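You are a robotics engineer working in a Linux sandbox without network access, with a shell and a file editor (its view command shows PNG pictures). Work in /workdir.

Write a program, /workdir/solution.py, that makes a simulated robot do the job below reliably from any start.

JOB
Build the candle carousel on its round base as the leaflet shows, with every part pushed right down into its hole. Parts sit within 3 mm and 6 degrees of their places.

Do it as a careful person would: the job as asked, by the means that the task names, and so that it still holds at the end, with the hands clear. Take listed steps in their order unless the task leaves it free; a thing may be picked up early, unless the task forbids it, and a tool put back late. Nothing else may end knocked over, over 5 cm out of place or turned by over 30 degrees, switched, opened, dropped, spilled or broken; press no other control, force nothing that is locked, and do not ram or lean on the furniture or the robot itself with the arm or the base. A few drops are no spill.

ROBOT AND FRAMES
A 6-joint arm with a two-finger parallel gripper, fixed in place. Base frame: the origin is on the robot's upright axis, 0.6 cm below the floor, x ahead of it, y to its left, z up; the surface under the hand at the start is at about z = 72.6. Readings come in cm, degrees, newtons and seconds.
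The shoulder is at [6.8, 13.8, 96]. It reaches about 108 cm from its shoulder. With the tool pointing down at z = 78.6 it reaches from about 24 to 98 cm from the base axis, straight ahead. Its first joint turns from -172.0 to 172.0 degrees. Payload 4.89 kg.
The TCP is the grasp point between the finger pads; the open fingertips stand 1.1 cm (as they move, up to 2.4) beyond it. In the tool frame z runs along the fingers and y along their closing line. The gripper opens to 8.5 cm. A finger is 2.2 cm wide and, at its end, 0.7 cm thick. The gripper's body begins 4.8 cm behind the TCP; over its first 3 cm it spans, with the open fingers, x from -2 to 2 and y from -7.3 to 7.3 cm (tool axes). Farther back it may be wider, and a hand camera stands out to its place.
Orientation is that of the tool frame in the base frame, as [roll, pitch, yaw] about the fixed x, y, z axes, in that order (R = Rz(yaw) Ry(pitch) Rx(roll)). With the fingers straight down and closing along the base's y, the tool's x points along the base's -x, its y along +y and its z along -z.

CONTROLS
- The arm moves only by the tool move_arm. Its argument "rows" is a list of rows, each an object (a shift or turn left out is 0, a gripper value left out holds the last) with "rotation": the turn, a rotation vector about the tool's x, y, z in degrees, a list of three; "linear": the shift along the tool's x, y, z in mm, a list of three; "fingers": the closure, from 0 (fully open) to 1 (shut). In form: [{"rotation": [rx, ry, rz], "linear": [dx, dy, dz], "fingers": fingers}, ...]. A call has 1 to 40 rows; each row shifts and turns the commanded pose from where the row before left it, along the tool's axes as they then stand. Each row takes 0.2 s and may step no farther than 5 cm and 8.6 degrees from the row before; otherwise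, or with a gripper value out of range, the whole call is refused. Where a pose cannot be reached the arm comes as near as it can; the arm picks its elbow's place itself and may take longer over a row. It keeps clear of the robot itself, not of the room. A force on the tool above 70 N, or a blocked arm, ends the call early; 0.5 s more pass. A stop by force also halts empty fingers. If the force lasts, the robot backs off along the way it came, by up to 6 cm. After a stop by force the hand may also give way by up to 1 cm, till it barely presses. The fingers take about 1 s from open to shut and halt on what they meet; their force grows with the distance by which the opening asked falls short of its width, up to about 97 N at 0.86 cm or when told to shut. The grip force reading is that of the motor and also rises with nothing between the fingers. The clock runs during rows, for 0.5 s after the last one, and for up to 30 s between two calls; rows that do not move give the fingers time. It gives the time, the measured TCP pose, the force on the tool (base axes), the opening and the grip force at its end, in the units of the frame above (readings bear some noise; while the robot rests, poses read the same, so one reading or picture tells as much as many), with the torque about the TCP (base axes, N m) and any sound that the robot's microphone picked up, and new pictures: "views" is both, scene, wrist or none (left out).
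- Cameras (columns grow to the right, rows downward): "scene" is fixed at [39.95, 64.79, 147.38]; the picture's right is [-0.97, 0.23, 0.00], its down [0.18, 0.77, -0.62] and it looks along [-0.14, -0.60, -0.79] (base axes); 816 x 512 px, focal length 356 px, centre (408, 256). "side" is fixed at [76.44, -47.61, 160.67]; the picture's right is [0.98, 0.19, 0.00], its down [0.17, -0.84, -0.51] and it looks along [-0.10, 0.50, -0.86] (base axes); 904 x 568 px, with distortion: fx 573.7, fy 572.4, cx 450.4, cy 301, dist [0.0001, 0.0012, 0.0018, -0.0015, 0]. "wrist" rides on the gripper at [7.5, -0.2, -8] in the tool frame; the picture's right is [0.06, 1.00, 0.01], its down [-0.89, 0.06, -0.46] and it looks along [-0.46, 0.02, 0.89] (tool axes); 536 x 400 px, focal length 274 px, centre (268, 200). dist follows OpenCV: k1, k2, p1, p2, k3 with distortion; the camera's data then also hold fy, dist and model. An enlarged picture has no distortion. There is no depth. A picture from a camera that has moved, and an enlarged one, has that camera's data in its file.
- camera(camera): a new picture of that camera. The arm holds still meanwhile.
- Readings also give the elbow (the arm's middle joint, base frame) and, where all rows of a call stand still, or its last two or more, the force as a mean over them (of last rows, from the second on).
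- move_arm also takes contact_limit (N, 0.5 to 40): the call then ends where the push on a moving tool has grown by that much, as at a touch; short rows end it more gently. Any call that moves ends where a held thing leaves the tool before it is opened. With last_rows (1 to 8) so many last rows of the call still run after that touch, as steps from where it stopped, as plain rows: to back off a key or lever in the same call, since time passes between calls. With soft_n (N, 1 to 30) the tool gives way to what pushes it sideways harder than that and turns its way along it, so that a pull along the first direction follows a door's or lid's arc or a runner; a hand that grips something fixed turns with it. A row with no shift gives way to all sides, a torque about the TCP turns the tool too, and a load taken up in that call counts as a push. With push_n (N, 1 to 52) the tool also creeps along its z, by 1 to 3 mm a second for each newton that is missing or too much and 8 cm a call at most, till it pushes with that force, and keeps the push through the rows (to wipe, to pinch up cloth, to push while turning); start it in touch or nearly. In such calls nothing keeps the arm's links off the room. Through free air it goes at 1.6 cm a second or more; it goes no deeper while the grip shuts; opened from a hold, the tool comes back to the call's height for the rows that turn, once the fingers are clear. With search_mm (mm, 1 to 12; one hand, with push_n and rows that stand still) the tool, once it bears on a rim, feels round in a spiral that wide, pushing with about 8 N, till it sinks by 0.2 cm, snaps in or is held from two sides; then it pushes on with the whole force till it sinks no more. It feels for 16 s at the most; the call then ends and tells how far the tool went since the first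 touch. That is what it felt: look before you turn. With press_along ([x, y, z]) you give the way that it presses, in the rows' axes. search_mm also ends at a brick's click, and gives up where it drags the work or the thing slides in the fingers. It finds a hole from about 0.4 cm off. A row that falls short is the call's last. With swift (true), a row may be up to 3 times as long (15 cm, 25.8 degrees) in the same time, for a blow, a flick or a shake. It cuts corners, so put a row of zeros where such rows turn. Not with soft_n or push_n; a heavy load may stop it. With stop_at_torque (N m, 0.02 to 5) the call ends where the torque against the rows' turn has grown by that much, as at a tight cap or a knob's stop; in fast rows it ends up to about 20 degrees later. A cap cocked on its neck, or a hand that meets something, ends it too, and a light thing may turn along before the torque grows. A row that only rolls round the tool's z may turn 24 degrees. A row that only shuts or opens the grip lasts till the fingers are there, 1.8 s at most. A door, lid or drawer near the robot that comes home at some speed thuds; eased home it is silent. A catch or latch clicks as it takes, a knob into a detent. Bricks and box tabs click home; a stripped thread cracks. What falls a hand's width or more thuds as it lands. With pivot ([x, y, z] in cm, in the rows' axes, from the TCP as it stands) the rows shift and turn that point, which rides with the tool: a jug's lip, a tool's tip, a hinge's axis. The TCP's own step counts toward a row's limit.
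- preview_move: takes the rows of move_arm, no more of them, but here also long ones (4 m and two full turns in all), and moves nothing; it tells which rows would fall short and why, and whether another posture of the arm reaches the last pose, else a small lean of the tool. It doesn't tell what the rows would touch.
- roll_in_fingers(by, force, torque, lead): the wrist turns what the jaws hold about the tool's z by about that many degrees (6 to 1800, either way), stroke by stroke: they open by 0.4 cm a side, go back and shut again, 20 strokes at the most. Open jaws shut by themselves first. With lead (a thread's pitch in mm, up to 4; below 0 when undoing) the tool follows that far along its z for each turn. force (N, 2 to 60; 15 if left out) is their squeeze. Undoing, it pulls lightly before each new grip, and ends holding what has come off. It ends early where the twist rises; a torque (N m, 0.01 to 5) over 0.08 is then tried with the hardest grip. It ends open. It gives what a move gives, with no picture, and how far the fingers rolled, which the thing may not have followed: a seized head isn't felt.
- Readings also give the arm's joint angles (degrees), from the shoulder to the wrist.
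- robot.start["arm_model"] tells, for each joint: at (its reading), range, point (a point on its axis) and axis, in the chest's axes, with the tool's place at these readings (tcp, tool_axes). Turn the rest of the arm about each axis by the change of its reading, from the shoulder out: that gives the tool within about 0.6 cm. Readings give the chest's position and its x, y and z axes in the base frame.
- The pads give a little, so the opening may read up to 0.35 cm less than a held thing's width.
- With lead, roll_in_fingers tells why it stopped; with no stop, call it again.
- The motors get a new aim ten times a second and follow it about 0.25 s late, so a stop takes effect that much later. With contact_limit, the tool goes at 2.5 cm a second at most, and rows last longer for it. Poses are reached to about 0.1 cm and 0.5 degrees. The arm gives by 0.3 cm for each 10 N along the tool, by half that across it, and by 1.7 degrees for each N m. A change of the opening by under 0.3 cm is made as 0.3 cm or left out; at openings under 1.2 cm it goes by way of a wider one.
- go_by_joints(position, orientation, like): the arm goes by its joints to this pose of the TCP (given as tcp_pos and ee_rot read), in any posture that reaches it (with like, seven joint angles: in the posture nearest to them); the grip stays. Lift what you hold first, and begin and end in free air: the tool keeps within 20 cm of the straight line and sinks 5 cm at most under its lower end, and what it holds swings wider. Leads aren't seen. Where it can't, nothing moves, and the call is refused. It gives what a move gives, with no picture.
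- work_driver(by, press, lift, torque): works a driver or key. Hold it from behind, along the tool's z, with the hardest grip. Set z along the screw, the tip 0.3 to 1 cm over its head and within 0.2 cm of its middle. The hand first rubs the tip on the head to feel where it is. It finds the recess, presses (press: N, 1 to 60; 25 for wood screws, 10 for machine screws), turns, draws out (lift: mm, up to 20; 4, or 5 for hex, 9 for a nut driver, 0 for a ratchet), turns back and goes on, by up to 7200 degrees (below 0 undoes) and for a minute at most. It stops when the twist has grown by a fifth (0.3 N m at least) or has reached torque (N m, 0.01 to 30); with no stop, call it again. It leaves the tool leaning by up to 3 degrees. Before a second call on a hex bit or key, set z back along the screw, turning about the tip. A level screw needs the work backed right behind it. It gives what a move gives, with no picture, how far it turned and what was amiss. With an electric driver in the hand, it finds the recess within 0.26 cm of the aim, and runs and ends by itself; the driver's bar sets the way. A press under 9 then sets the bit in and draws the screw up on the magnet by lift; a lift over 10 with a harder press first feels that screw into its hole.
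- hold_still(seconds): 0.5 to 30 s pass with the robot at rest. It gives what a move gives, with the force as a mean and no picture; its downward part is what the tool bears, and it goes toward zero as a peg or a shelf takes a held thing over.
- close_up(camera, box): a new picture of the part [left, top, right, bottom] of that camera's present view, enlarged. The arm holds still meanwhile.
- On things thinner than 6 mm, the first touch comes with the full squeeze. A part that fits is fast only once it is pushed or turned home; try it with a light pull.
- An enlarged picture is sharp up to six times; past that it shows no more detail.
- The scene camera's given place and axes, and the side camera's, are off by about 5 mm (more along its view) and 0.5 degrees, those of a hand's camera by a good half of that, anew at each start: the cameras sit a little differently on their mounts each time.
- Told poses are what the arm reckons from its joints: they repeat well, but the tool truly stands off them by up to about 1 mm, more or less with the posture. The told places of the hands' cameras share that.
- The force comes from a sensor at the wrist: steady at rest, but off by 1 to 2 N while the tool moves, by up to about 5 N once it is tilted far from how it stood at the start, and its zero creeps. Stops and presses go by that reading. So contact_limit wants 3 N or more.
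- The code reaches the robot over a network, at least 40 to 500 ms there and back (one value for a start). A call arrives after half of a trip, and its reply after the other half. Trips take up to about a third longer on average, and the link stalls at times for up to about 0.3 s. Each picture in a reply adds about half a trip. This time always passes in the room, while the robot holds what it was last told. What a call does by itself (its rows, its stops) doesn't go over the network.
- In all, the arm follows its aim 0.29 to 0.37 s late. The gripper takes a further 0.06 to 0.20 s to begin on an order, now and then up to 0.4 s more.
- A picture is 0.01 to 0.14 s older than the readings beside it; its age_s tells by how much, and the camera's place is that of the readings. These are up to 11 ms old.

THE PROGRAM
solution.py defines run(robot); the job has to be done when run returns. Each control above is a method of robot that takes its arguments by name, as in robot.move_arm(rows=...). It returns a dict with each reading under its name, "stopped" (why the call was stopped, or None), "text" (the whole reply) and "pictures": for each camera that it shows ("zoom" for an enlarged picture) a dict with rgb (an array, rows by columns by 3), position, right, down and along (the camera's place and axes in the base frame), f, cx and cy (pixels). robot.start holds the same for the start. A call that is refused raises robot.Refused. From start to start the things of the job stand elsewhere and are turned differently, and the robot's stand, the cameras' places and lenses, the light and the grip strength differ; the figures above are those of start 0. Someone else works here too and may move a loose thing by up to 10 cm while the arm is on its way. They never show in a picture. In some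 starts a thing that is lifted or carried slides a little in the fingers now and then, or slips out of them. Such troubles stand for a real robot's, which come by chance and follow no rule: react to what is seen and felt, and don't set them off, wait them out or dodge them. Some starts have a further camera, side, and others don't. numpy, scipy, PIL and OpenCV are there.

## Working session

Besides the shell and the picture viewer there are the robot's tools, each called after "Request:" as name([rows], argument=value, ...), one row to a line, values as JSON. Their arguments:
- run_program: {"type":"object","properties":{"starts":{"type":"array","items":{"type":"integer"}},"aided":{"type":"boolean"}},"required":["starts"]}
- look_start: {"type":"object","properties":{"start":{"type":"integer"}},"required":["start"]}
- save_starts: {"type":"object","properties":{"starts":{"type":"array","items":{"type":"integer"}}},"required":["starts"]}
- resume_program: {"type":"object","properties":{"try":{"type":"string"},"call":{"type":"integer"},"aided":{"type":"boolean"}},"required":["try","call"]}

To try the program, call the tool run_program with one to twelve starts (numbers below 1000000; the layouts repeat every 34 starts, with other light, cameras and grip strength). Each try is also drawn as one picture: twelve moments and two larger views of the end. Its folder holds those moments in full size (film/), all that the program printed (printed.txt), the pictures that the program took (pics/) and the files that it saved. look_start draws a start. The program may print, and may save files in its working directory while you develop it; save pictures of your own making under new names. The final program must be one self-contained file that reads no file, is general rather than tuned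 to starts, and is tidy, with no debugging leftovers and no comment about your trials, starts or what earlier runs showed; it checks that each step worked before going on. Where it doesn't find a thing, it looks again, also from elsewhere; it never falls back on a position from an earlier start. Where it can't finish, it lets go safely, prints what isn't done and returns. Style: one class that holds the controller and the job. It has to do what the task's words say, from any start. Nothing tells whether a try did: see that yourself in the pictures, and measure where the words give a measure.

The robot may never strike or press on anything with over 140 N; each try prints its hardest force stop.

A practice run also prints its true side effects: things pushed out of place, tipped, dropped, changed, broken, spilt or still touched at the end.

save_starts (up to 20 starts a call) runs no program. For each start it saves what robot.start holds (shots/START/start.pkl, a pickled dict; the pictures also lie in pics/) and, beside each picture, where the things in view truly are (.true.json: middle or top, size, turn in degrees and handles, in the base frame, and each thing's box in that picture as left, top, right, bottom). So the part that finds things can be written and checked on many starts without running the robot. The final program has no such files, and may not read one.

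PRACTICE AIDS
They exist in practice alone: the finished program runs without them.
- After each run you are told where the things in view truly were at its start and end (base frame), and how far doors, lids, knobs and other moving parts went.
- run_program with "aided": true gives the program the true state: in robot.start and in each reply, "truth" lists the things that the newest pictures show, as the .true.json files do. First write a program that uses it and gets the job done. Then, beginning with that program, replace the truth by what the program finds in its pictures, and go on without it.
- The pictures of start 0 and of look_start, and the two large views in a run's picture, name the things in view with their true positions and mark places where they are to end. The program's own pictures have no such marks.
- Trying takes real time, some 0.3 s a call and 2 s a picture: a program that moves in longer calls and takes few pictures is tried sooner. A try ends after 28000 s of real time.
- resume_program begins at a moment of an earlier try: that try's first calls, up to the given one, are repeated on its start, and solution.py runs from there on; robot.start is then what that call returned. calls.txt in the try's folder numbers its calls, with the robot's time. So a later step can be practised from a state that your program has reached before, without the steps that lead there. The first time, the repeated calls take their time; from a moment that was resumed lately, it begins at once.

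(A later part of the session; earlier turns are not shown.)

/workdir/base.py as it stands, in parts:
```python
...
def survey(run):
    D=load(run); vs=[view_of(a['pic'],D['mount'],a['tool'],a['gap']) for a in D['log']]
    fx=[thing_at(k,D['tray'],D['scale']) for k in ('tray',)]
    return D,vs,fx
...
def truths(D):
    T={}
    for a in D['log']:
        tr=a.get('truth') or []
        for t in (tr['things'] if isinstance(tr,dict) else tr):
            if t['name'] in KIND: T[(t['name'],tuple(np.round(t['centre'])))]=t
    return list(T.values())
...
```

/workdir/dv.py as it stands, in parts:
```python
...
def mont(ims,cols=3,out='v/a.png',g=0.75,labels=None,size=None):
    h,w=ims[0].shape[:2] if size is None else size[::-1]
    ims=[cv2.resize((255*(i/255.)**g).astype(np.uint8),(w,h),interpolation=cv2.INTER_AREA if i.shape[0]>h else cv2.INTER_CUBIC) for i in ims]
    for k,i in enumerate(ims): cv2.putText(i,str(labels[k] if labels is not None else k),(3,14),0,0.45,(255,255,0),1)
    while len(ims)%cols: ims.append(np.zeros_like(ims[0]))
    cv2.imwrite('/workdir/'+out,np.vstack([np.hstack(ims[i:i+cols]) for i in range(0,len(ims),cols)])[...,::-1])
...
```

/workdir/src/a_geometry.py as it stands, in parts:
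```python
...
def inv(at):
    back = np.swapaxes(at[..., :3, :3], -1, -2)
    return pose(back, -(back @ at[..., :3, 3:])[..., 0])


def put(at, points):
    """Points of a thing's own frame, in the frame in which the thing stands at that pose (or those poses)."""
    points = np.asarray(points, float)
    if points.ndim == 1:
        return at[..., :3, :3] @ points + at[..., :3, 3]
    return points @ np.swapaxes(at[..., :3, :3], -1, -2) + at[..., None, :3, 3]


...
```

```bash
cd /workdir && cat src/c_arm.py src/d_vision.py
```

```text
# ---------------------------------------------------------------- the arm

FULL_GAP = 8.52
SHOULDER, UPPER_ARM, FOREARM, SIDESTEP, WRIST, HAND = np.array([6.0, 0.0, 96.0]), 42.5, 39.2, 13.4, 10.0, 24.2
JOINT_LOW, JOINT_HIGH = np.array([-110, -60, 14, -55, 25, -168]), np.array([110, 105, 150, 262, 155, 168])


def joints_for(tool):
    """The joint angles that put the tool at a pose, with the elbow up."""
    x, z = tool[..., :3, 0], tool[..., :3, 2]
    wrist = tool[..., :3, 3] - HAND * z - SHOULDER
    first = np.arctan2(wrist[..., 1], wrist[..., 0]) - np.arcsin(
        SIDESTEP / np.maximum(np.hypot(wrist[..., 0], wrist[..., 1]), SIDESTEP))
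    ahead = np.stack([np.cos(first), np.sin(first), 0 * first], -1)
    left = np.cross(Z, ahead)
    link = unit(np.cross(z, left))
    knee = wrist - WRIST * link
    out, up = np.sum(knee * ahead, -1), knee[..., 2]
    third = np.arccos(np.clip((out ** 2 + up ** 2 - UPPER_ARM ** 2 - FOREARM ** 2) / (2 * UPPER_ARM * FOREARM), -1, 1))
    second = np.arctan2(out, up) - np.arctan2(FOREARM * np.sin(third), UPPER_ARM + FOREARM * np.cos(third))
    fourth = second + third + np.pi / 2 - np.arctan2(np.sum(link * ahead, -1), link[..., 2])
    fourth = (fourth + 1.35) % (2 * np.pi) - 1.35
    fifth = np.arccos(np.clip(np.sum(z * left, -1), -1, 1))
    sixth = np.arctan2(np.sum(np.cross(x, link) * z, -1), -np.sum(link * x, -1))
    return np.degrees(np.stack([first, second, third, fourth, fifth, sixth], -1))


def joint_room(joints):
    """Degrees to the nearest joint limit."""
    return np.minimum(joints - JOINT_LOW, JOINT_HIGH - joints).min(-1)


def arm_at(joints):
    """The tool's pose at those joint angles, and points along the arm's links."""
    first, second, third, fourth, fifth, sixth = np.moveaxis(np.radians(joints), -1, 0)[..., None]
    ahead, left = np.cos(first) * X + np.sin(first) * Y, np.cos(first) * Y - np.sin(first) * X
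    leaning = lambda by: np.sin(by) * ahead + np.cos(by) * Z
    elbow = SHOULDER + UPPER_ARM * leaning(second)
    knee = elbow + FOREARM * leaning(second + third)
    link = leaning(second + third + np.pi / 2 - fourth)
    wrist = knee + SIDESTEP * left + WRIST * link
    z = np.cos(fifth) * left + np.sin(fifth) * np.cross(left, link)
    x = -np.cos(sixth) * link - np.sin(sixth) * np.cross(z, link)
    points = [elbow + (knee - elbow) * share for share in (0.2, 0.4, 0.6, 0.8, 1)]
    points += [knee + 7 * left, wrist - 12 * link, wrist - 6 * link, wrist - 2 * z, wrist + 4 * z]
    return pose(np.stack([x, np.cross(z, x), z], -1), wrist + HAND * z), np.stack(points, -2)


def fingertip(gap):
    """How far the fingertips stand beyond the TCP."""
    return np.sqrt(5.7 ** 2 - (gap / 2 - 0.55) ** 2) - 3.3


def ball_grid(xs, first, last, count, radius):
    """Balls (x, y, z, radius) at each x, along a line between two points (y, z)."""
    return [(x, y, z, radius) for x in xs for y, z in np.linspace(first, last, count)]


@lru_cache(None)
def finger_balls(gap):
    """Balls that fill the fingers at that opening, in the tool's frame."""
    half, tip = gap / 2, fingertip(gap)
    joint = (np.interp(gap, [0, 2.5, 8.5], [5.7, 6.1, 6.45]), np.interp(gap, [0, 2.5, 8.5], [-6.5, -7.2, -9]))
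    balls = np.array(
        ball_grid(np.linspace(-0.8, 0.8, 4), (half + 0.33, tip - 0.3), (half + 0.33, tip - 3.5), 8, 0.33)
        + ball_grid(np.linspace(-0.98, 0.98, 5), (half + 0.12, tip - 0.12), (half + 0.53, tip - 0.12), 2, 0.12)
        + ball_grid((-0.98, 0.98), (half + 0.12, tip - 0.55), (half + 0.12, tip - 3.7), 8, 0.12)
        + ball_grid((-0.3, 0.3), (half + 0.8, tip - 1.2), (half + 0.8, tip - 4.0), 4, 0.55)
        + ball_grid((-1.3, 0, 1.3), (half + 0.75, tip - 4.6), (1.3, -8), 5, 0.7)
        + ball_grid((-1.1, 0, 1.1), (half + 2.35, tip - 5.1), joint, 5, 0.8))
    return np.vstack([balls, balls * [1, -1, 1, 1]])


@lru_cache(None)
def hand_balls(gap):
    """Balls that fill the whole hand with its camera."""
    return np.vstack([finger_balls(gap), ball_grid((-0.6, 0.6), (-1.2, -6.6), (1.2, -6.6), 2, 1.8),
                      ball_grid((0,), (-4.2, -9), (4.2, -9), 5, 2.3), ball_grid((0,), (0, -12), (0, -18), 4, 4.3),
                      ball_grid((-3.9,), (-1.3, -9.5), (1.3, -9.5), 2, 1.9),
                      ball_grid((-3.9,), (-1.3, -11.5), (1.3, -11.5), 2, 1.9),
                      [(8.1, 0, -9.9, 2.2), (5.4, 0, -11.5, 2.0), (7.5, 0, -12.3, 1.8), (2.2, 0, -9.3, 1.8)]])


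def clearance(things, tools, gap, load=None, limit=2.0):
    """How far the hand, the arm and the load's points (tool frame) stay from the things, at each tool pose.

    Whatever lies farther from the fingertips counts as somewhat larger than it is.
    """
    balls = hand_balls(round(gap, 1))
    points, radii = balls[:, :3], balls[:, 3] + np.interp(balls[:, 2], [-12, -1.5], [0.6, 0])
    if load is not None:
        points, radii = np.vstack([points, load]), np.r_[radii, np.zeros(len(load))]
    links = arm_at(joints_for(tools))[1]
    points, radii = np.concatenate([put(tools, points), links], -2), np.r_[radii, np.full(links.shape[-2], 6.5)]
    return (distance_to(things, points, radii + limit) - radii).min(-1)


def joint_line(start, end, step, degrees):
    """Tool poses along a straight line between two sets of joint angles, no farther apart than that."""
    shares = np.linspace(0, 1, 41)
    poses = arm_at(start + (end - start) * shares[:, None])[0]
    hops = inv(poses[:-1]) @ poses[1:]
    run = np.r_[0, np.cumsum(np.maximum(np.linalg.norm(hops[:, :3, 3], axis=1) / step,
                                        np.degrees(np.linalg.norm(rotvec(hops), axis=1)) / degrees) + 1e-9)]
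    shares = np.interp(np.linspace(0, run[-1], int(run[-1]) + 2)[1:], run, shares)
    return arm_at(start + (end - start) * shares[:, None])[0]


def straight_line(start, end, step, degrees=4.0):
    way, twist = end[:3, 3] - start[:3, 3], rotvec(inv(start) @ end)
    count = int(max(np.linalg.norm(way) / step, np.degrees(np.linalg.norm(twist)) / degrees)) + 1
    shares = np.arange(1, count + 1)[:, None] / count
    return shift(way * shares) @ start @ pose(spin(twist * shares))


def routes(things, start, end, gap, load):
    """Clear ways between two tool poses as lists of joint angles, low and short ones first."""
    ends = np.stack([start, end])
    first, last = joints_for(ends)
    free = clearance(things, ends, gap, load)
    chance, lowest = np.random.default_rng(0), ends[:, 2, 3].min()

    def raised(tool, level, aside=0.0):
        moved = shift(max(level - tool[2, 3], 0) * Z + aside * chance.normal(size=3) * [1, 1, 0.3]) @ tool
        joints = joints_for(moved) + aside * chance.normal(size=6) * [0, 0, 0, 1, 1, 2]
        return np.clip(joints, JOINT_LOW + [0, 0, 10, 0, 0, 0], JOINT_HIGH)

    def clear(a, b):
        poses = joint_line(a, b, 1.2, 4)
        gone = np.linalg.norm(poses[:, None, :3, 3] - ends[:, :3, 3], axis=2)
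        return np.all(clearance(things, poses, gap, load) >= np.minimum((free + 0.12 * gone).min(1), 1.8) - 0.3)

    options = [[]] + [[raised(tool, lowest + rise) for tool in ends] for rise in range(4, 44, 4)]
    options += [[raised(tool, lowest + rise, 7.0) for tool in ends] for rise in np.tile(np.linspace(5, 40, 30), 3)]
    for vias in options:
        stops = [first, *vias, last]
        if all(clear(a, b) for a, b in zip(stops, stops[1:])):
            yield stops


def rows_along(start, poses):
    """The rows of move_arm that lead from a tool pose through those that follow."""
    hops = inv(np.concatenate([start[None], poses[:-1]])) @ poses
    return [{"linear": (10 * hop[:3, 3]).tolist(), "rotation": np.degrees(rotvec(hop)).tolist()} for hop in hops]


# ---------------------------------------------------------------- pictures

def view_of(picture, mount=np.eye(4), tool=None, gap=None):
    """A picture with its camera; the mount corrects the told place of the hand camera."""
    u, _, v = np.linalg.svd(np.stack([picture[axis] for axis in ("right", "down", "along")], 1))
    image = cv2.GaussianBlur(np.asarray(picture["rgb"], np.float32), (0, 0), 0.8)
    grain = np.median(np.linalg.norm(image[::4, 2:] - image[::4, :-2], axis=2))
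    return Record(image=image, grain=grain, eye=pose(u @ v, picture["position"]) @ mount, f=picture["f"],
                  centre=np.array([picture["cx"], picture["cy"]]) - 0.5, size=np.array(image.shape[1::-1]),
                  tool=tool, gap=gap, colours=None)


def project(view, points):
    """Pixels and depths."""
    own = (points - view.eye[:3, 3]) @ view.eye[:3, :3]
    return own[..., :2] / np.maximum(own[..., 2:], 0.01) * view.f + view.centre, own[..., 2]


def framed(view, pixels, border=3):
    return np.all((pixels >= border) & (pixels < view.size - 1 - border), -1)


def pick(image, pixels):
    """The image's values at those pixels."""
    flat = np.clip(pixels.reshape(-1, 2), -9, 9999).astype(np.float32)
    grid = np.resize(flat, (-(-len(flat) // 1024), 1024, 2))
    values = cv2.remap(image, grid, None, cv2.INTER_LINEAR, borderMode=cv2.BORDER_REPLICATE)
    return values.reshape(-1, *image.shape[2:])[:len(flat)].reshape(pixels.shape[:-1] + image.shape[2:])


def past_fingers(view, points):
    """Which of the points the hand leaves in view."""
    if view.tool is None:
        return np.ones(len(points), bool)
    balls = finger_balls(round(view.gap, 1))
    centres, ways = put(view.tool, balls[:, :3]) - view.eye[:3, 3], points - view.eye[:3, 3]
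    along = unit(ways) @ centres.T
    missed = (centres ** 2).sum(1) - along ** 2 > balls[:, 3] ** 2
    return np.all(missed | (along > np.linalg.norm(ways, axis=1)[:, None]) | (along < 0), 1)


def visible_edges(view, thing, others, most=260):
    """The indices of a thing's edge samples that show in the view, and which of them lie on an outline."""
    form = thing.shape
    ways = unit(put(inv(thing.pose), view.eye[:3, 3]) - form.points)
    first, second = (np.einsum("ij,ij->i", ways, normals) for normals in (form.first, form.second))
    outline = (first * second < 0) & ((form.sort == RIDGE) | (form.sort == ROUND))
    crease = (np.minimum(first, second) > 0.12) & (form.sort <= RIDGE)
    across = np.sqrt(np.maximum(1 - np.einsum("ij,ij->i", ways, form.along) ** 2, 0))
    chosen = np.flatnonzero((outline | crease | (form.sort == RIM) & (first > 0.12)) & (across > 0.2))
    chosen = chosen[framed(view, project(view, put(thing.pose, form.points[chosen]))[0])]
    if len(chosen):
        run = np.cumsum((form.length * across)[chosen])
        chosen = chosen[np.unique(np.searchsorted(run, np.arange(0, run[-1], max(run[-1] / most, 0.08))))]
        chosen = chosen[past_fingers(view, put(thing.pose, form.points[chosen]))]
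        outward = unit(form.first[chosen] + form.second[chosen] * (form.sort[chosen, None] != RIM))
        chosen = chosen[in_sight([thing, *others], put(thing.pose, form.points[chosen] + 0.05 * outward),
                                 view.eye[:3, 3])]
    return chosen, outline[chosen]


def edge_matches(view, thing, chosen, outline, reach):
    """For each edge sample, the picture's edges across it: where they lie and how likely they are its own."""
    form = thing.shape
    pixels, depth = project(view, put(thing.pose, form.points[chosen]))
    along, outward = (project(view, put(thing.pose, form.points[chosen] + 0.01 * step[chosen]))[0] - pixels
                      for step in (form.along, form.first + form.second))
    along = unit(along)
    normal = along[:, ::-1] * [1, -1]
    normal *= np.where(np.sum(normal * outward, 1) < 0, -1, 1)[:, None]
    zoom = view.f / np.median(depth)
    half = int(np.clip(reach * zoom, 3, 45)) + 2
    steps = np.arange(-half, half + 1.0)
    lines = pixels[:, None] + normal[:, None] * steps[:, None]
    strips = pick(view.image, lines + along[:, None] * np.array([-1.5, 0, 1.5])[:, None, None, None])
    profile = strips.mean(0)
    slope = np.linalg.norm(profile[:, 2:] - profile[:, :-2], axis=2)
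    askew = np.linalg.norm(strips[2] - strips[0], axis=2)[:, 2:-2] / 1.5
    before, here, after = slope[:, :-2], slope[:, 1:-1], slope[:, 2:]
    faint = (2.5 * view.grain) ** 2 + (0.02 * profile[:, 2:-2].mean(2) + 0.3) ** 2
    weight = ((here >= before) & (here > after)) * here ** 2 / (here ** 2 + 2 * askew ** 2 + faint)
    offset = steps[2:-2] + np.clip(0.5 * (before - after) / np.minimum(before - 2 * here + after, -1e-9), -1, 1)
    if view.colours is not None:
        for colour in set(form.colour[chosen][outline]) & set(view.colours):
            rows = outline & (form.colour[chosen] == colour)
            own = pick(view.colours[colour], lines[rows]) / 255
            weight[rows] *= 0.35 + 0.45 * own[:, :-4] + 0.2 * own[:, :-4] * (1 - own[:, 4:])
    return Record(view=view, points=form.points[chosen], normal=normal, zoom=zoom, weight=weight, outline=outline,
                  found=offset + np.sum(pixels * normal, 1)[:, None])


def fit(thing, views, others, reach=0.5, slack=(3, 3, 3, 40, 40, 40), axes=np.eye(3), calibrate=False):
    """Moves a thing till its edges lie on those in the views, and gives its support there.

    The slack says how far it may be off, along and about the given axes (cm, degrees). With calibrate, its size and
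    the camera's mount are fitted too, and the result tells their changes.
    """
    start, centre = thing.pose, put(thing.pose, thing.shape.middle)
    spread = np.r_[slack[:3], np.radians(slack[3:]), np.array([0.03, 0.4, 0.4, 0.4, 0.01, 0.01, 0.01]) * calibrate]
    state = np.zeros(13)
    moved = lambda: shift(axes @ state[:3]) @ about(centre, pose(spin(axes @ state[3:6]))) @ start
    mount = lambda: pose(spin(state[10:]), state[7:10])
    trial, sighted = Record(shape=thing.shape, pose=start), None
    for reach in [*np.geomspace(reach, 0.1, max(int(np.log2(reach / 0.1) + 1.5), 1)), 0.1]:
        trial = Record(shape=resized(thing.shape, 1 + state[6]) if calibrate else thing.shape, pose=moved())
        looks = [Record(**{**vars(view), "eye": view.eye @ mount()}) for view in views]
        if sighted is None or apart(trial.shape, trial.pose, sighted) > 0.25:
            samples, sighted = [visible_edges(look, trial, others) for look in looks], trial.pose
        matches = [(view, edge_matches(look, trial, *sample, reach))
                   for view, look, sample in zip(views, looks, samples) if len(sample[0]) > 5]
        for blur in reach * np.array([0.5, 0.45, 0.4, 0.35, 0.3, 0.25]):
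            normal, pull, supports = np.eye(13), -state / np.maximum(spread, 1e-9), []
            at, seat = moved(), mount()
            for view, m in matches:
                eye = view.eye @ seat
                points = put(at, m.points * (1 + state[6]) * thing.shape.scale / trial.shape.scale)
                own = (points - eye[:3, 3]) @ eye[:3, :3]
                flat = own[:, :2] / own[:, 2:]
                misses = m.found - np.sum((flat * view.f + view.centre) * m.normal, 1)[:, None]
                width = max(blur * m.zoom, 0.8)
                votes = m.weight * np.exp(-0.5 * (misses / width) ** 2)
                total = votes.sum(1) + 1e-9
                trust = total / (total + 0.25) * np.where(m.outline, 1, 0.6) / (6 * width ** 2)
                seen = np.c_[m.normal, -np.sum(m.normal * flat, 1)] * view.f / own[:, 2:]
                world = seen @ eye[:3, :3].T
                slopes = np.c_[world @ axes, np.cross(points - centre - axes @ state[:3], world) @ axes,
                               np.sum(world * (points - at[:3, 3]), 1), -seen, np.cross(seen, own)] * spread
                normal += slopes.T @ (slopes * trust[:, None])
                pull += slopes.T @ (trust * (votes * misses).sum(1) / total)
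                near = m.weight * np.exp(-0.5 * (misses / max(0.05 * m.zoom, 1.0)) ** 2)
                supports.append(np.c_[near.max(1), np.where(m.outline, 1, 0.4)])
            state += np.linalg.solve(normal, pull) * spread
    thing.pose = moved()
    supports = np.vstack(supports + [[0, 8]])
    return Record(support=np.average(supports[:, 0], weights=supports[:, 1]), samples=len(supports) - 1,
                  growth=1 + state[6], mount=mount())
```

```bash
cd /workdir && cat src/e_finding.py src/m_controller.py dev_survey.py
```

```text
# ---------------------------------------------------------------- finding things

def finger_mask(view):
    """Where the hand hides the view."""
    mask = np.zeros(view.size[::-1], np.uint8)
    if view.tool is not None:
        balls = finger_balls(round(view.gap, 1))
        pixels, depth = project(view, put(view.tool, balls[:, :3]))
        for pixel, radius in zip(pixels.astype(int), (1.5 * balls[:, 3] + 0.1) * view.f / depth):
            cv2.circle(mask, pixel.tolist(), int(radius), 1, -1)
        mask[max(int(project(view, put(view.tool, -3.5 * Z))[0][1]), 0):] = 1
    return mask


def match_tray(views, height):
    """The tray's rough pose from the pattern of its cool and warm colours, and how well that fits."""
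    grid = np.stack(np.meshgrid(np.arange(-20, 151), np.arange(-100, 101), [height], indexing="ij"), -1)[:, :, 0]
    total, count = np.zeros((2, *grid.shape[:2]), np.float32)
    for view in views:
        pixels, depth = project(view, grid)
        smooth = np.log(cv2.GaussianBlur(view.image, (0, 0), 1.5) + 8)
        seen = (framed(view, pixels) & (depth > 5) & (pick(finger_mask(view), pixels) == 0)).astype(np.float32)
        cool = pick(smooth[..., 2] - smooth[..., 0], pixels) * seen
        cool -= cv2.GaussianBlur(cool, (0, 0), 7) / (cv2.GaussianBlur(seen, (0, 0), 7) + 1e-6)
        total += np.clip(cool, -0.2, 0.2) * seen
        count += seen
    plan = total / np.maximum(count, 1)
    cells = np.stack(np.meshgrid(np.arange(-46, 47), np.arange(-46, 47), [0.0], indexing="ij"), -1)[:, :, 0]
    fixtures, best = [thing_at("tray", np.eye(4))], (-1, None)
    for yaw in range(0, 360, 3):
        own = put(turn(Z, -yaw), cells)
        outside = distance_to(fixtures, own - 0.4 * Z, 5.0)
        blue = (outside < 0) & (distance_to(fixtures, own + 0.5 * Z, 1.0) > 0)
        pattern = blue - cv2.GaussianBlur(blue.astype(np.float32), (0, 0), 7)
        pattern = (np.clip(pattern, -0.3, 0.3) * (outside < 4)).astype(np.float32)
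        scores = cv2.matchTemplate(plan, pattern, cv2.TM_CCORR) / np.abs(pattern).sum() / 0.2
        i, j = np.unravel_index(scores.argmax(), scores.shape)
        if scores[i, j] > best[0]:
            best = scores[i, j], shift(grid[i + 46, j + 46]) @ turn(Z, yaw)
    return best


def palette_of(views, tray):
    """How the bare table, the racks and the base look in this light (logarithms of red, green and blue)."""
    line = np.linspace(-1, 1, 25)[:, None]
    spots = {"table": np.vstack([line * 30 * Y + [19, 0, TABLE], line * 15 * X + [0, 40, TABLE]]),
             "wood": line * 15 * X + [-2, 22.75, 2.2], "brown": ring(5, 24, 0, BASE_TOP)}
    palette = {}
    for name, points in spots.items():
        pixels = [project(view, put(tray.pose, points * tray.shape.scale))[0] for view in views]
        palette[name] = np.median(np.log(np.vstack([pick(view.image, own)[framed(view, own)]
                                                    for view, own in zip(views, pixels)]) + 4), 0)
    return Record(**palette)


def colours_in(view, palette):
    """For each colour of the parts, how surely each pixel shows it (0 to 255)."""
    def over(value, level, soft):
        return np.clip(0.5 + (value - level) / (2 * soft), 0, 1)

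    r, g, b = np.moveaxis(np.log(view.image + 4) - palette.table, 2, 0)
    wood, brown, light = palette.wood - palette.table, palette.brown - palette.table, (r + g + b) / 3
    red = over(r - g, 0.52, 0.12)
    warm = over(r - b + light / 4, (wood[0] - wood[2] + wood.mean() / 4) / 2, 0.08) * (1 - red)
    maps = {"red": red, "green": over(g - r, 0.2, 0.08) * over(g - b, -0.05, 0.08),
            "wood": warm * over(light, brown.mean() - 0.1, 0.25),
            "brown": over(r - g, (brown[0] - brown[1]) * 0.45, 0.05) * (1 - red) * (1 - over(light, wood.mean() - 0.15, 0.2)),
            "white": over(light, 0.35, 0.15) * over(r - b, -0.27, 0.06) * (1 - over(r - b, 0.17, 0.08))}
    return {COLOURS.index(name): (255 * value).astype(np.uint8) for name, value in maps.items()}


def covered(view, things):
    """Where the things' solids show in the view: a mask for each colour."""
    masks = {}
    for thing in things:
        for s in thing.shape.solids:
            if s.colour not in ("dark", "blue"):
                pixels, depth = project(view, put(thing.pose, s.skin * thing.shape.scale))
                if (depth > 3).sum() > 2:
                    hull = cv2.convexHull(pixels[depth > 3].round().astype(np.int32))
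                    mask = masks.setdefault("print" if thing.kind == "leaflet" else s.colour, np.zeros(view.size[::-1], np.uint8))
                    cv2.fillConvexPoly(mask, hull, 1)
                    cv2.polylines(mask, [hull], True, 1, int(0.3 * view.f / max(np.median(depth), 10)) + 3)
    return masks


def evidence_for(colours, views, known, tray):
    """A function that tells, from -1 to 1, whether points show a colour that the known things don't account for."""
    alike = {"wood": ("wood", "brown", "brass", "red"), "brown": ("wood", "brown", "brass", "red"),
             "white": ("white", "wood"), "red": ("red", "brass"), "green": ("green",)}
    maps = []
    for view in views:
        masks, free = covered(view, known), 1 - finger_mask(view)
        pixels, depth = project(view, put(tray.pose, TABLE_TOP))
        table = cv2.fillConvexPoly(0 * free, cv2.convexHull(pixels[depth > 2].astype(np.int32)), 1) if any(depth > 2) else 0 * free
        own = {}
        for name in colours:
            value = view.colours[COLOURS.index(name)] / np.float32(127.5) - 1
            for other, mask in masks.items():
                value = np.where(mask, 0 if other in ("print", *alike[name]) else np.maximum(value, value / 2), value)
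            own[name] = (value if name in ("red", "green") else np.where(table, value, np.minimum(value, 0))) * free
        maps.append(own)

    def evidence(name, points):
        flat = points.reshape(-1, 3).astype(np.float32)
        total, count = np.zeros((2, len(flat)), np.float32)
        for view, own in zip(views, maps):
            x, y, z = view.eye[:3, :3].T.astype(np.float32) @ (flat - view.eye[:3, 3].astype(np.float32)).T
            z = np.maximum(z, 0.01) / float(view.f)
            u, v = x / z + float(view.centre[0] + 0.5), y / z + float(view.centre[1] + 0.5)
            inside = np.flatnonzero((u >= 0) & (u < view.size[0]) & (v >= 0) & (v < view.size[1]))
            value = own[name][v[inside].astype(int), u[inside].astype(int)]
            total[inside] += value
            count[inside] += np.maximum(np.abs(value), 0.25)
        return (total / (count + min(len(views) / 8, 1.0))).reshape(points.shape[:-1])
    return evidence


@lru_cache(None)
def probes(kind):
    """Points in a part, by colour: a few deep inside and many just under the surface; and the turns to try."""
    solids = [s for s in model(kind).solids if s.colour not in ("brass", "steel") and (s.high - s.low).max() > 1.2]
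    sizes = np.array([np.linalg.norm(s.high - s.low) for s in solids])
    core, shell = [], []
    for s, share in zip(solids, sizes / sizes.sum()):
        inward = s.skin.mean(0) - s.skin
        core.append((s.colour, (s.skin + 0.35 * inward)[:max(round(10 * share), 1)]))
        shell.append((s.colour, spread_out(s.edges[:, :3] - 0.1 * unit(s.edges[:, 6:9] + s.edges[:, 9:12]), round(70 * share))))
    heights = np.linspace(1, -1, 400)
    leans = turn(Z, np.arange(400) * 137.5) @ turn(Y, np.degrees(np.arccos(heights)))
    if kind == "vane":
        yaw, pitch, roll = np.array(list(product(range(0, 360, 10), range(-36, 37, 12), range(0, 360, 20)))).T
        leans = turn(Z, yaw) @ turn(Y, pitch) @ turn(X, roll)
    if kind == "cross":
        leans = (leans[:100, None] @ turn(Z, np.arange(0, 90, 9))).reshape(-1, 4, 4)
    return core, shell, leans


def colour_score(evidence, points, poses, scale):
    return np.concatenate([evidence(name, put(poses, own * scale)) for name, own in points], -1).mean(-1)


def climb(score, poses, centre, reach, degrees, axes=np.eye(3), free=np.ones(6)):
    """Improves each pose by random steps that grow shorter."""
    chance = np.random.default_rng(0)
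    for share in np.geomspace(1, 0.15, 9):
        steps = chance.normal(size=(len(poses), 24, 6)) * share * free * np.repeat([reach, np.radians(degrees)], 3)
        steps[:, 0] = 0
        trials = (shift(steps[..., :3] @ axes.T) @ about(put(poses, centre)[:, None], pose(spin(steps[..., 3:] @ axes.T)))
                  @ poses[:, None])
        scores = score(trials)
        poses = trials[np.arange(len(poses)), scores.argmax(1)]
    order = np.argsort(-scores.max(1))
    return poses[order], scores.max(1)[order]


def distinct(kind, poses, count, least):
    """The first so many poses that differ from those before them."""
    form = model(kind)
    marks = put(poses, {"vane": form.skin[:6], "cross": [0 * Z, 8 * Z]}.get(kind, [0 * Z, 2 * form.middle[2] * Z]))
    left, chosen = np.arange(len(poses)), []
    while len(left) and len(chosen) < count:
        chosen.append(left[0])
        left = left[np.linalg.norm(marks[left] - marks[left[0]], axis=2).max(1) > least]
    return chosen


def match_holes(thing, views, others):
    """Turns the turntable or the hub about its axis till its holes lie on the dark spots in the views."""
    holes = {"turntable": TREE_HOLES, "hub": SLOTS[:, :3, 3]}.get(thing.kind)
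    if holes is None:
        return
    poses = thing.pose @ turn(Z, np.arange(-180, 180, 6) / len(holes))
    spots = put(poses, (holes[:, None] + ring(0.25, 4, 45)).reshape(-1, 3) * thing.shape.scale).reshape(-1, 3)
    dark = np.zeros(len(spots))
    for view in views:
        pixels = project(view, spots)[0]
        seen = framed(view, pixels) & past_fingers(view, spots)
        seen &= in_sight([thing, *others], spots + 0.1 * thing.pose[:3, 2], view.eye[:3, 3])
        if seen.mean() > 0.15:
            light = np.log(pick(view.image, pixels[seen]).mean(1) + 4)
            dark[seen] += np.clip(np.percentile(light, 70) - light, 0, 0.7)
    thing.pose = poses[ndimage.gaussian_filter1d(dark.reshape(len(poses), -1).sum(1), 1.5, mode="wrap").argmax()]


def showing(views, thing):
    return [view for view in views if framed(view, project(view, put(thing.pose, thing.shape.skin[:20]))[0]).mean() > 0.3]


def find_parts(kind, count, views, known, tray, region):
    """Up to so many parts of a kind in the region (its two corners in the tray's frame) besides the known things."""
    (core, shell, turns), scale, found = probes(kind), tray.shape.scale, []
    main, anchor = core[0][0], model(kind).solids[0].skin.mean(0) * scale
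    spots = put(tray.pose, np.stack(np.meshgrid(*(np.arange(*ends, 0.6) for ends in zip(*region))), -1).reshape(-1, 3))
    for _ in range(count + 4):
        evidence = evidence_for({name for name, _ in core}, views, known + found, tray)
        values = evidence(main, spots)
        spots, values = spots[values > 0.3], values[values > 0.3]
        if len(spots) < 3 or len(found) == count:
            break
        best = np.argsort(-values)[:1500]
        crowd = (np.linalg.norm(spots[best, None] - spots[best], axis=2) < 1.6) @ values[best] ** 3
        away = np.linalg.norm(spots - spots[best[crowd.argmax()]], axis=1)
        seeds = spots[np.argsort(away / model(kind).radius - values)[:min(150000 // len(turns), 200)]]
        poses = (shift(seeds)[:, None] @ (turns @ shift(-anchor))).reshape(-1, 4, 4)
        poses = poses[np.argsort(-colour_score(evidence, core, poses, scale))[:4000]]
        poses = poses[np.argsort(-colour_score(evidence, shell, poses, scale))]
        poses, scores = climb(lambda trials: colour_score(evidence, shell, trials, scale),
                              poses[distinct(kind, poses, 24, 1.0)], anchor, 0.35, 7)
        trials = []
        for index in distinct(kind, poses, 5, 0.7):
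            if scores[index] > max(scores[0] - 0.25, 0.05):
                trials += [thing_at(kind, poses[index] @ flip, scale) for flip in twins(kind, scale)]
        for trial in trials:
            trial.merit = fit(trial, showing(views, trial)[-8:], known + found, 0.7).support
            trial.merit += 0.3 * colour_score(evidence, shell, trial.pose, scale)
        part = max(trials, key=lambda trial: trial.merit, default=None)
        DBG and print(kind, scores[0].round(2), np.round([t.merit for t in trials], 2))
        if part and part.merit > 0.6:
            found.append(part)
        else:
            spots = spots[away > 3]
    return found


def twins(kind, scale):
    """Turns after which a part looks nearly as before."""
    flips = {"vane": about(0.6 * scale * Z, turn(X, 180)), "pillar": about(8 * scale * Z, turn(X, 180)),
             "candle": about(3.85 * scale * Z, turn(X, 180)), "hub": about(1.32 * scale * Z, turn(X, 180))}
    return [np.eye(4), flips[kind]] if kind in flips else [np.eye(4)]


def find_leaflet(views, tray):
    """The leaflet, from where its lower and side edges stand out against the dark table."""
    x, y, yaw = np.array(list(product(np.arange(16, 32, 0.8), range(-16, 17), np.arange(-14, 15, 2.0)))).T
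    poses = tray.pose @ shift(np.c_[x, y, 0 * x + TABLE]) @ turn(Z, yaw)
    border = [(0, y, 0) for y in np.linspace(-19, 19, 9)] + [(0, y, z) for y in (-21, 21) for z in (2, 5, 8)]
    inward = np.array([Z] * 9 + [Y] * 3 + [-Y] * 3) * 0.9
    evidence = evidence_for({"white"}, views, [tray], tray)
    inner, outer = (evidence("white", put(poses @ LEAFLET_LEAN, border + step)) for step in (inward, -inward))
    leaflet = thing_at("leaflet", poses[(inner - outer).mean(1).argmax()])
    blank = [Record(**{**vars(view), "image": cv2.morphologyEx(view.image, cv2.MORPH_CLOSE, np.ones((11, 11))),
                       "grain": 4.0}) for view in views]
    leaflet.merit = fit(leaflet, blank, [], 1.5, (2, 2, 0, 0, 0, 4)).support
    return leaflet


# ---------------------------------------------------------------- the controller and the job

STILL = {"linear": [0, 0, 0]}
SURFACE = 73.0
ON_TABLE = (3, 3, 3, 0, 0, 6)


class CarouselBuilder:
    """Builds the carousel. A step that doesn't work out raises RuntimeError; the builder then looks round afresh."""

    def __init__(self, robot):
        self.robot = robot
        self.fixed, self.parts, self.held, self.palette = [], [], None, None
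        self.note(robot.start)
        self.mount, self.scale = np.eye(4), 1.0
        self.camera = view_of(robot.camera(camera="wrist")["pictures"]["wrist"])
        self.lens = inv(self.tool) @ self.camera.eye

    # ------------------------------------------------------------ moving

    def note(self, reply):
        """Takes the readings from a reply, and tells why the call was stopped, if it was."""
        self.tool = pose(Rotation.from_euler("xyz", reply["ee_rot"], degrees=True).as_matrix(), reply["tcp_pos"])
        self.gap, self.force = reply["finger_gap"], np.array(reply.get("mean force", reply["ft_force"]), float)
        if self.held:
            self.held.pose = self.tool @ self.held.grip
        return reply.get("stopped")

    def send(self, rows, **options):
        for first in range(0, len(rows), 40):
            stopped = self.note(self.robot.move_arm(rows=rows[first:first + 40], **options))
            if stopped:
                return stopped
        return None

    def slide(self, tool, step=1.5, **options):
        """Goes straight to a tool pose."""
        return self.send(rows_along(self.tool, straight_line(self.tool, tool, step)), **options)

    def fingers(self, gap):
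        self.send([{"fingers": float(np.clip(1 - gap / FULL_GAP, 0, 1))}])

    def others(self, *left_out):
        return [thing for thing in self.fixed + self.parts if all(thing is not one for one in (*left_out, self.held))]

    def load(self):
        return put(self.held.grip, self.held.shape.skin) if self.held else None

    def reachable(self, poses):
        """Whether the robot itself finds the way through these tool poses within its reach."""
        poses = poses[np.unique(np.linspace(0, len(poses) - 1, 38).round().astype(int))]
        return "short" not in self.robot.preview_move(rows=rows_along(self.tool, poses))["text"]

    def travel(self, tool):
        """Goes to a tool pose by a clear way, and tells whether there was one."""
        step = 3.0 if self.held else 4.5
        for _, stops in zip(range(3), routes(self.others(), self.tool, tool, self.gap, self.load())):
            legs = [joint_line(a, b, step, 7.5) for a, b in zip(stops, stops[1:])]
            if not self.reachable(np.concatenate(legs)):
                continue
            starts = [self.tool] + [leg[-1] for leg in legs]
            stopped = self.send([row for start, leg in zip(starts, legs) for row in rows_along(start, leg) + [STILL] * 2])
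            if stopped or np.linalg.norm(self.tool[:3, 3] - tool[:3, 3]) > 1.0:
                raise RuntimeError(f"the arm didn't arrive ({stopped})")
            return True
        return False

    # ------------------------------------------------------------ looking

    def picture(self, points=None):
        """A picture of the hand camera, enlarged so that it just holds the points."""
        if points is None:
            shot = self.robot.camera(camera="wrist")["pictures"]["wrist"]
        else:
            self.camera.eye, size = self.tool @ self.lens @ self.mount, self.camera.size
            pixels = np.clip(project(self.camera, points)[0], 0, size)
            extent = size * np.clip(1.1 * (np.ptp(pixels, axis=0) / size).max() + 0.04, 0.2, 1)
            corner = np.clip((pixels.min(0) + pixels.max(0) - extent) / 2, 0, size - extent)
            shot = self.robot.close_up(camera="wrist", box=np.r_[corner, corner + extent].tolist())["pictures"]["zoom"]
        view = view_of(shot, self.mount, self.tool, self.gap)
        if self.palette is not None:
            view.colours = colours_in(view, self.palette)
        return view

    def look(self, target, radius, side, distance, heading=None, subjects=()):
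        """A picture of what lies round the target, from as near to that side and distance as the arm gets."""
        sides = put(swing(Z, side), unit(np.vstack([Z, ring(0.2, 6, 0, 1), ring(0.45, 8, 0, 1), ring(0.8, 8, 20, 1)])))
        sides = sides[sides[:, 2] > 0.15]
        marks = np.vstack([put(thing.pose, thing.shape.skin[:30]) for thing in subjects] + [target + 3 * Z]) + 0.2 * Z
        hidden = np.array([1 - in_sight(self.others(*subjects), marks, target + way * distance).mean() for way in sides])
        which, far, roll = np.array(list(product(range(len(sides)), (0.85, 1, 1.25, 1.6), range(0, 360, 24)))).T
        ways, ray = sides[which.astype(int)], unit(self.lens[:3, :3] @ [0, -0.25, 1])
        tools = shift(target + ways * distance * far[:, None]) @ swing(ray, -ways) @ turn(ray, roll) @ shift(-self.lens[:3, 3])
        joints = joints_for(tools)
        cost = (angle(ways, side) / 12 + 4 * np.abs(np.log(far)) + 6 * hidden[which.astype(int)]
                + np.abs(joints - joints_for(self.tool)).max(1) / 100 + angle(tools[:, :3, 2], -Z) / 60)
        if heading is not None:
            cost += angle(tools[:, :3, 0], heading) / 20
        order = np.flatnonzero(joint_room(joints) > 3)
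        order = order[np.argsort(cost[order])][:500]
        for tool in tools[order][clearance(self.others(), tools[order], self.gap, self.load(), 2.5) > 2.4][:30:3]:
            if self.travel(tool):
                return self.picture(target + ring(radius, 4) @ (self.tool @ self.lens)[:3, :3].T)
        raise RuntimeError("the camera can't be brought to a place to look from")

    def on_tray(self, point):
        return put(self.tray.pose, np.asarray(point, float) * self.scale)

    def side(self, azimuth, lean):
        """The direction that leans by so many degrees from the upright, toward that azimuth of the tray."""
        return (self.tray.pose @ turn(Z, azimuth) @ turn(Y, lean))[:3, 2]

    def set_tray(self, at):
        self.tray = thing_at("tray", at, self.scale)
        self.fixed[:2] = self.tray, thing_at("room", at, self.scale)

    def find_tray(self):
        """Finds the tray from the fixed cameras and from high above it, and gives the pictures of it."""
        views = [view_of(shot) for name, shot in self.robot.start["pictures"].items() if name != "wrist"]
        self.slide(shift(max(SURFACE + 40 - self.tool[2, 3], 0) * Z) @ self.tool, 4.0)
        self.fingers(3.0)
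        home = self.tool
        for aside in (0, -15, 15, -30):
            self.slide(about(SHOULDER, turn(Z, aside)) @ home, 4.0)
            views.append(self.picture())
            score, at = match_tray(views, SURFACE)
            if score < 0.2:
                continue
            self.set_tray(at)
            self.fixed[2:] = [thing_at("unseen", at)] + [thing_at("leaflet", at @ shift([19, y, 0]), 1.1) for y in (-12, 12)]
            close = [self.look(self.on_tray([-3, y, 0]), 26, self.side(180, 12), 46) for y in (-8, 8)]
            fit(self.tray, close, [], 3.5, ON_TABLE)
            if fit(self.tray, close, [], 1.5, ON_TABLE, calibrate=True).support > 0.4:
                self.set_tray(self.tray.pose)
                return close
        raise RuntimeError("the tray isn't to be found")

    def look_round(self):
        """Pictures that show every spot on and round the tray from several sides."""
        stations = [(-12, -24, 200), (-10, -26, 300), (12, -24, 220), (14, -22, 110), (-12, -16, 60), (-14, 0, 330),
                    (-12, 2, 170), (14, -2, 240), (14, 4, 100), (14, 28, 290), (14, 28, 170), (10, 28, 60),
                    (-12, 28, 330), (-12, 26, 110), (-10, 30, 230)]
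        return [self.look(self.on_tray([x, y, 0]), 18, self.side(azimuth, 27), 40) for x, y, azimuth in stations]

    def calibrate(self, views):
        """Fits the hand camera's mount, and the tray's place and size, to the views and to some of the bare base."""
        views = views + [self.look(self.on_tray(BASE_TOP * Z), 10.5, self.side(azimuth, 25), 34, self.side(heading, 90))
                         for azimuth, heading in [(90, 70), (180, 180), (270, 270), (0, 340)]]
        for reach in (1.5, 0.4, 0.2):
            result = fit(self.tray, views, [], reach, ON_TABLE, calibrate=True)
            self.mount, self.scale = self.mount @ result.mount, self.scale * result.growth
            self.set_tray(self.tray.pose)
            for view in views:
                view.eye = view.eye @ result.mount
        if result.support < 0.45:
            raise RuntimeError("the tray doesn't look as it should")


def run(robot):
    import pickle, time
    LOG=[]
    _cu=robot.close_up
    class R:
        def __getattr__(s,n):
            f=getattr(robot,n)
            if n=='preview_move':
                def g(**k):
                    r=f(**k)
                    if 'every row' not in r['text']: print('PREVIEW',r['text'][:300])
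                    return r
                return g
            if n=='close_up':
                def g(**k):
                    r=f(**k); LOG.append(dict(pic=r['pictures']['zoom'],tool=b.tool,gap=b.gap,truth=r.get('truth'))); return r
                return g
            return f
    b=CarouselBuilder(R()); t=time.process_time()
    try:
        b.calibrate(b.find_tray()+b.look_round()); print('cal',b.tray.pose[:3,3].round(2),round(b.scale,4),b.mount[:3,3].round(2),time.process_time()-t)
    finally:
        pickle.dump(dict(log=LOG,mount=b.mount,scale=b.scale,tray=b.tray.pose,lens=b.lens),open('log.pkl','wb'))
```

```bash
cd /workdir && cat base.py ed.py dv.py q8.py
```

```text
import glob,pickle,time,os,sys
for f in sorted(glob.glob('/workdir/src/[a-y]_*.py')): exec(compile(open(f).read(),f,'exec'))
from dv import load,mont,Rof
np.set_printoptions(suppress=True,linewidth=200,precision=3)
def overlay(view,things,others=(),z=2):
    im=np.clip(view.image,0,255).astype(np.uint8); im=cv2.resize(im,None,fx=z,fy=z,interpolation=cv2.INTER_CUBIC)
    for t in things:
        c,o=visible_edges(view,t,[x for x in list(things)+list(others) if x is not t],600)
        for q,oo in zip(project(view,put(t.pose,t.shape.points[c]))[0],o): cv2.circle(im,tuple(np.round((q*z+(z-1)/2)*8).astype(int)),6,(0,255,0) if oo else (0,255,255),-1,cv2.LINE_AA,3)
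    return im
def survey(run):
    D=load(run); vs=[view_of(a['pic'],D['mount'],a['tool'],a['gap']) for a in D['log']]
    fx=[thing_at(k,D['tray'],D['scale']) for k in ('tray',)]
    return D,vs,fx
KIND={'carousel turntable':'turntable','small turned tree':'tree','turned pillar':'pillar','carousel cross':'cross','thin candle':'candle','vane hub':'hub','wooden vane':'vane'}
def truths(D):
    T={}
    for a in D['log']:
        tr=a.get('truth') or []
        for t in (tr['things'] if isinstance(tr,dict) else tr):
            if t['name'] in KIND: T[(t['name'],tuple(np.round(t['centre'])))]=t
    return list(T.values())
DBG=0
def sub(f,*pairs):
    import glob
    f=glob.glob(f'/workdir/src/{f}*')[0] if len(f)<3 else f
    s=open(f).read()
    for a,b in zip(pairs[::2],pairs[1::2]):
        if isinstance(a,tuple):
            i=s.index(a[0]); j=s.index(a[1],i) if a[1] else len(s); s=s[:i]+b+s[j:]
        else:
            assert s.count(a)==1,(s.count(a),a); s=s.replace(a,b)
    open(f,'w').write(s)
import pickle,numpy as np,cv2
def load(run): return pickle.load(open(f'/workdir/runs/{run}/log.pkl','rb'))
def mont(ims,cols=3,out='v/a.png',g=0.75,labels=None,size=None):
    h,w=ims[0].shape[:2] if size is None else size[::-1]
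    ims=[cv2.resize((255*(i/255.)**g).astype(np.uint8),(w,h),interpolation=cv2.INTER_AREA if i.shape[0]>h else cv2.INTER_CUBIC) for i in ims]
    for k,i in enumerate(ims): cv2.putText(i,str(labels[k] if labels is not None else k),(3,14),0,0.45,(255,255,0),1)
    while len(ims)%cols: ims.append(np.zeros_like(ims[0]))
    cv2.imwrite('/workdir/'+out,np.vstack([np.hstack(ims[i:i+cols]) for i in range(0,len(ims),cols)])[...,::-1])
def ortho(p,o,ex,ey,xr,yr,ppc,grid=1.0,h=None):
    from cal0 import pr
    xs=np.arange(xr[0],xr[1],1/ppc); ys=np.arange(yr[0],yr[1],1/ppc)
    P=np.array(o)+xs[None,:,None]*ex+ys[:,None,None]*ey
    u=pr(p,P,h).astype(np.float32)
    im=cv2.remap(p['rgb'],u[...,0],u[...,1],cv2.INTER_CUBIC); im=(255*(im/255.)**0.55).astype(np.uint8)
    if grid:
        ov=im.copy()
        for x in np.arange(np.ceil(xr[0]/grid)*grid,xr[1],grid):
            c=int(round((x-xr[0])*ppc)); cv2.line(ov,(c,0),(c,len(ys)),(0,255,255) if abs(x)>1e-6 else (255,0,0),1)
        for y in np.arange(np.ceil(yr[0]/grid)*grid,yr[1],grid):
            c=int(round((y-yr[0])*ppc)); cv2.line(ov,(0,c),(len(xs),c),(0,255,255) if abs(y)>1e-6 else (255,0,0),1)
        im=cv2.addWeighted(im,0.72,ov,0.28,0)
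        for x in np.arange(np.ceil(xr[0]/grid)*grid,xr[1],grid): cv2.putText(im,'%g'%round(x,2),(int((x-xr[0])*ppc)+1,len(ys)-4),0,0.35,(255,255,0),1)
        for y in np.arange(np.ceil(yr[0]/grid)*grid,yr[1],grid): cv2.putText(im,'%g'%round(y,2),(1,int((y-yr[0])*ppc)-1),0,0.35,(255,255,0),1)
    return im
def save(ims,out='v/a.png'):
    H=max(i.shape[0] for i in ims)
    cv2.imwrite('/workdir/'+out,np.hstack([np.pad(i,((0,H-i.shape[0]),(0,4),(0,0))) for i in ims])[...,::-1])
def Rof(e):
    from scipy.spatial.transform import Rotation as Rot
    return Rot.from_euler('xyz',e,degrees=True).as_matrix()
from base import *
import base
runs=sys.argv[2:] or sorted(os.path.basename(r) for r in glob.glob('runs/012_*'))
base.DBG=int(sys.argv[1])
for run in runs:
    D,vs,fx=survey(run); t0=time.time(); pal=palette_of(vs,fx[0])
    for v in vs: v.colours=colours_in(v,pal)
    known=fx+[find_leaflet(vs,fx[0])]; parts=[]
    for kind in ('cross','turntable','tree','pillar','candle','vane','hub'):
        parts+=find_parts(kind,ORDER[kind],vs,known+parts,fx[0],((-27,-41,-.6),(32,45,9)))
    line=''
    for p in parts:
        oth=known+[q for q in parts if q is not p]; match_holes(p,vs,oth); p.merit=fit(p,showing(vs,p),oth,.3).support
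    worst=0
    for t in truths(D):
        kd=KIND[t['name']]; c=dict(candle=4*Z).get(kd,model(kd).middle)*D['scale']
        e=[np.linalg.norm(put(p.pose,c)-t['centre']) for p in parts if p.kind==kd]+[99]
        if min(e)>0.3: line+=f' BAD {kd} {min(e):.1f}'
        else: worst=max(worst,min(e))
    print(run,len(parts),'%.0fs'%(time.time()-t0),'worst %.2f'%worst,line,' '.join('%s%.0f'%(p.kind[:2],100*p.merit)+('/%d'%angle(p.pose[:3,2],Z) if angle(p.pose[:3,2],Z)>2 else '') for p in parts),flush=True)
    pickle.dump([(p.kind,p.pose) for p in known[1:]+parts],open(f'runs/{run}/parts.pkl','wb'))
```

```bash
cd /workdir && cat q9.py && python3 -c "
from base import *
D,vs,fx=survey('012_start17')
mont([a['pic']['rgb'] for a in D['log']],cols=5,size=(400,300))
print([a['pic']['rgb'].shape for a in D['log']][:3],[round(a['pic']['f']) for a in D['log']])
for t in truths(D): print(t['name'],put(inv(D['tray']),t['centre']),{k:v for k,v in t.items() if k not in('name','centre','box')})
"
```

```text
from base import *
ims=[]
for run in sys.argv[1:]:
    D,vs,fx=survey(run); pal=palette_of(vs,fx[0]); print(pal.wood-pal.table,pal.brown-pal.table)
    for v in vs: v.colours=colours_in(v,pal)
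    known=fx+[find_leaflet(vs,fx[0])]
    g=np.stack(np.meshgrid(np.arange(-27,32,.5),np.arange(45,-41,-.5),np.arange(-.6,9,.6)),-1)
    ev=evidence_for({'red','green','wood','brown','white'},vs,known,fx[0])
    for c in ('red','green','wood','brown','white'):
        ims.append(cv2.applyColorMap(np.clip(ev(c,put(fx[0].pose,g)).max(2)*255,0,255).astype(np.uint8),cv2.COLORMAP_JET)[...,::-1])
    n=sum(framed(v,project(v,put(fx[0].pose,g[:,:,3]))[0])&(pick(finger_mask(v),project(v,put(fx[0].pose,g[:,:,3]))[0])==0) for v in vs)
    ims.append(cv2.applyColorMap(np.clip(n*25,0,255).astype(np.uint8),cv2.COLORMAP_JET)[...,::-1])
mont(ims,6,g=1,size=(236,344))
[(400, 536, 3), (400, 536, 3), (400, 536, 3)] [306, 306, 370, 369, 368, 368, 369, 368, 368, 368, 369, 369, 369, 370, 368, 368, 368, 525, 523, 524, 522]
carousel turntable [ 25.526 -20.8     1.696] {'size': [9.4, 9.4, 18.9], 'yaw': -27.0, 'tilt': 104, 'foot_top_z': [67.2, 83.0]}
small turned tree [-21.816  22.522   1.996] {'size': [2.4, 2.4, 5.7], 'yaw': -14.0, 'tilt': 0, 'foot_top_z': [72.6, 78.3]}
small turned tree [-15.626   9.664   2.896] {'size': [2.4, 2.4, 5.7], 'yaw': 62.0, 'tilt': 0, 'foot_top_z': [73.4, 79.2]}
small turned tree [-10.994  -3.29    1.696] {'size': [2.4, 2.4, 5.7], 'yaw': 144.0, 'tilt': 69, 'foot_top_z': [72.5, 77.8]}
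turned pillar [  4.863 -24.61    7.796] {'size': [2.1, 2.1, 15.0], 'yaw': 54.0, 'tilt': 0, 'foot_top_z': [73.7, 88.7]}
turned pillar [ 10.804 -24.63    7.796] {'size': [2.1, 2.1, 15.0], 'yaw': -38.0, 'tilt': 0, 'foot_top_z': [73.7, 88.7]}
turned pillar [  4.796 -29.771   7.796] {'size': [2.1, 2.1, 15.0], 'yaw': -57.0, 'tilt': 0, 'foot_top_z': [73.7, 88.7]}
turned pillar [ 10.219 -32.016   7.796] {'size': [2.1, 2.1, 15.0], 'yaw': 152.0, 'tilt': 0, 'foot_top_z': [73.7, 88.7]}
carousel cross [-11.367 -23.735   0.496] {'size': [15.0, 15.0, 0.9], 'yaw': 94.0, 'tilt': 0, 'foot_top_z': [73.4, 74.4]}
thin candle [-13.745  17.463   3.796] {'size': [1.3, 1.3, 7.5], 'yaw': 34.0, 'tilt': 0, 'foot_top_z': [73.4, 80.9]}
thin candle [-8.457 12.837  3.796] {'size': [1.3, 1.3, 7.5], 'yaw': -61.0, 'tilt': 0, 'foot_top_z': [73.4, 80.9]}
thin candle [ 5.619 15.28   3.796] {'size': [1.3, 1.3, 7.5], 'yaw': 95.0, 'tilt': 0, 'foot_top_z': [73.4, 80.9]}
thin candle [10.601 13.11   3.796] {'size': [1.3, 1.3, 7.5], 'yaw': 131.0, 'tilt': 0, 'foot_top_z': [73.4, 80.9]}
vane hub [-15.779 -12.679   1.996] {'size': [4.5, 4.5, 3.9], 'yaw': -26.0, 'tilt': 0, 'foot_top_z': [73.4, 77.4]}
wooden vane [-15.471  25.926   2.096] {'size': [9.6, 3.8, 3.0], 'yaw': 126.0, 'tilt': 4, 'foot_top_z': [73.8, 77.3]}
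wooden vane [-10.03   25.901   2.096] {'size': [9.6, 3.8, 3.0], 'yaw': 126.0, 'tilt': 4, 'foot_top_z': [73.8, 77.3]}
```

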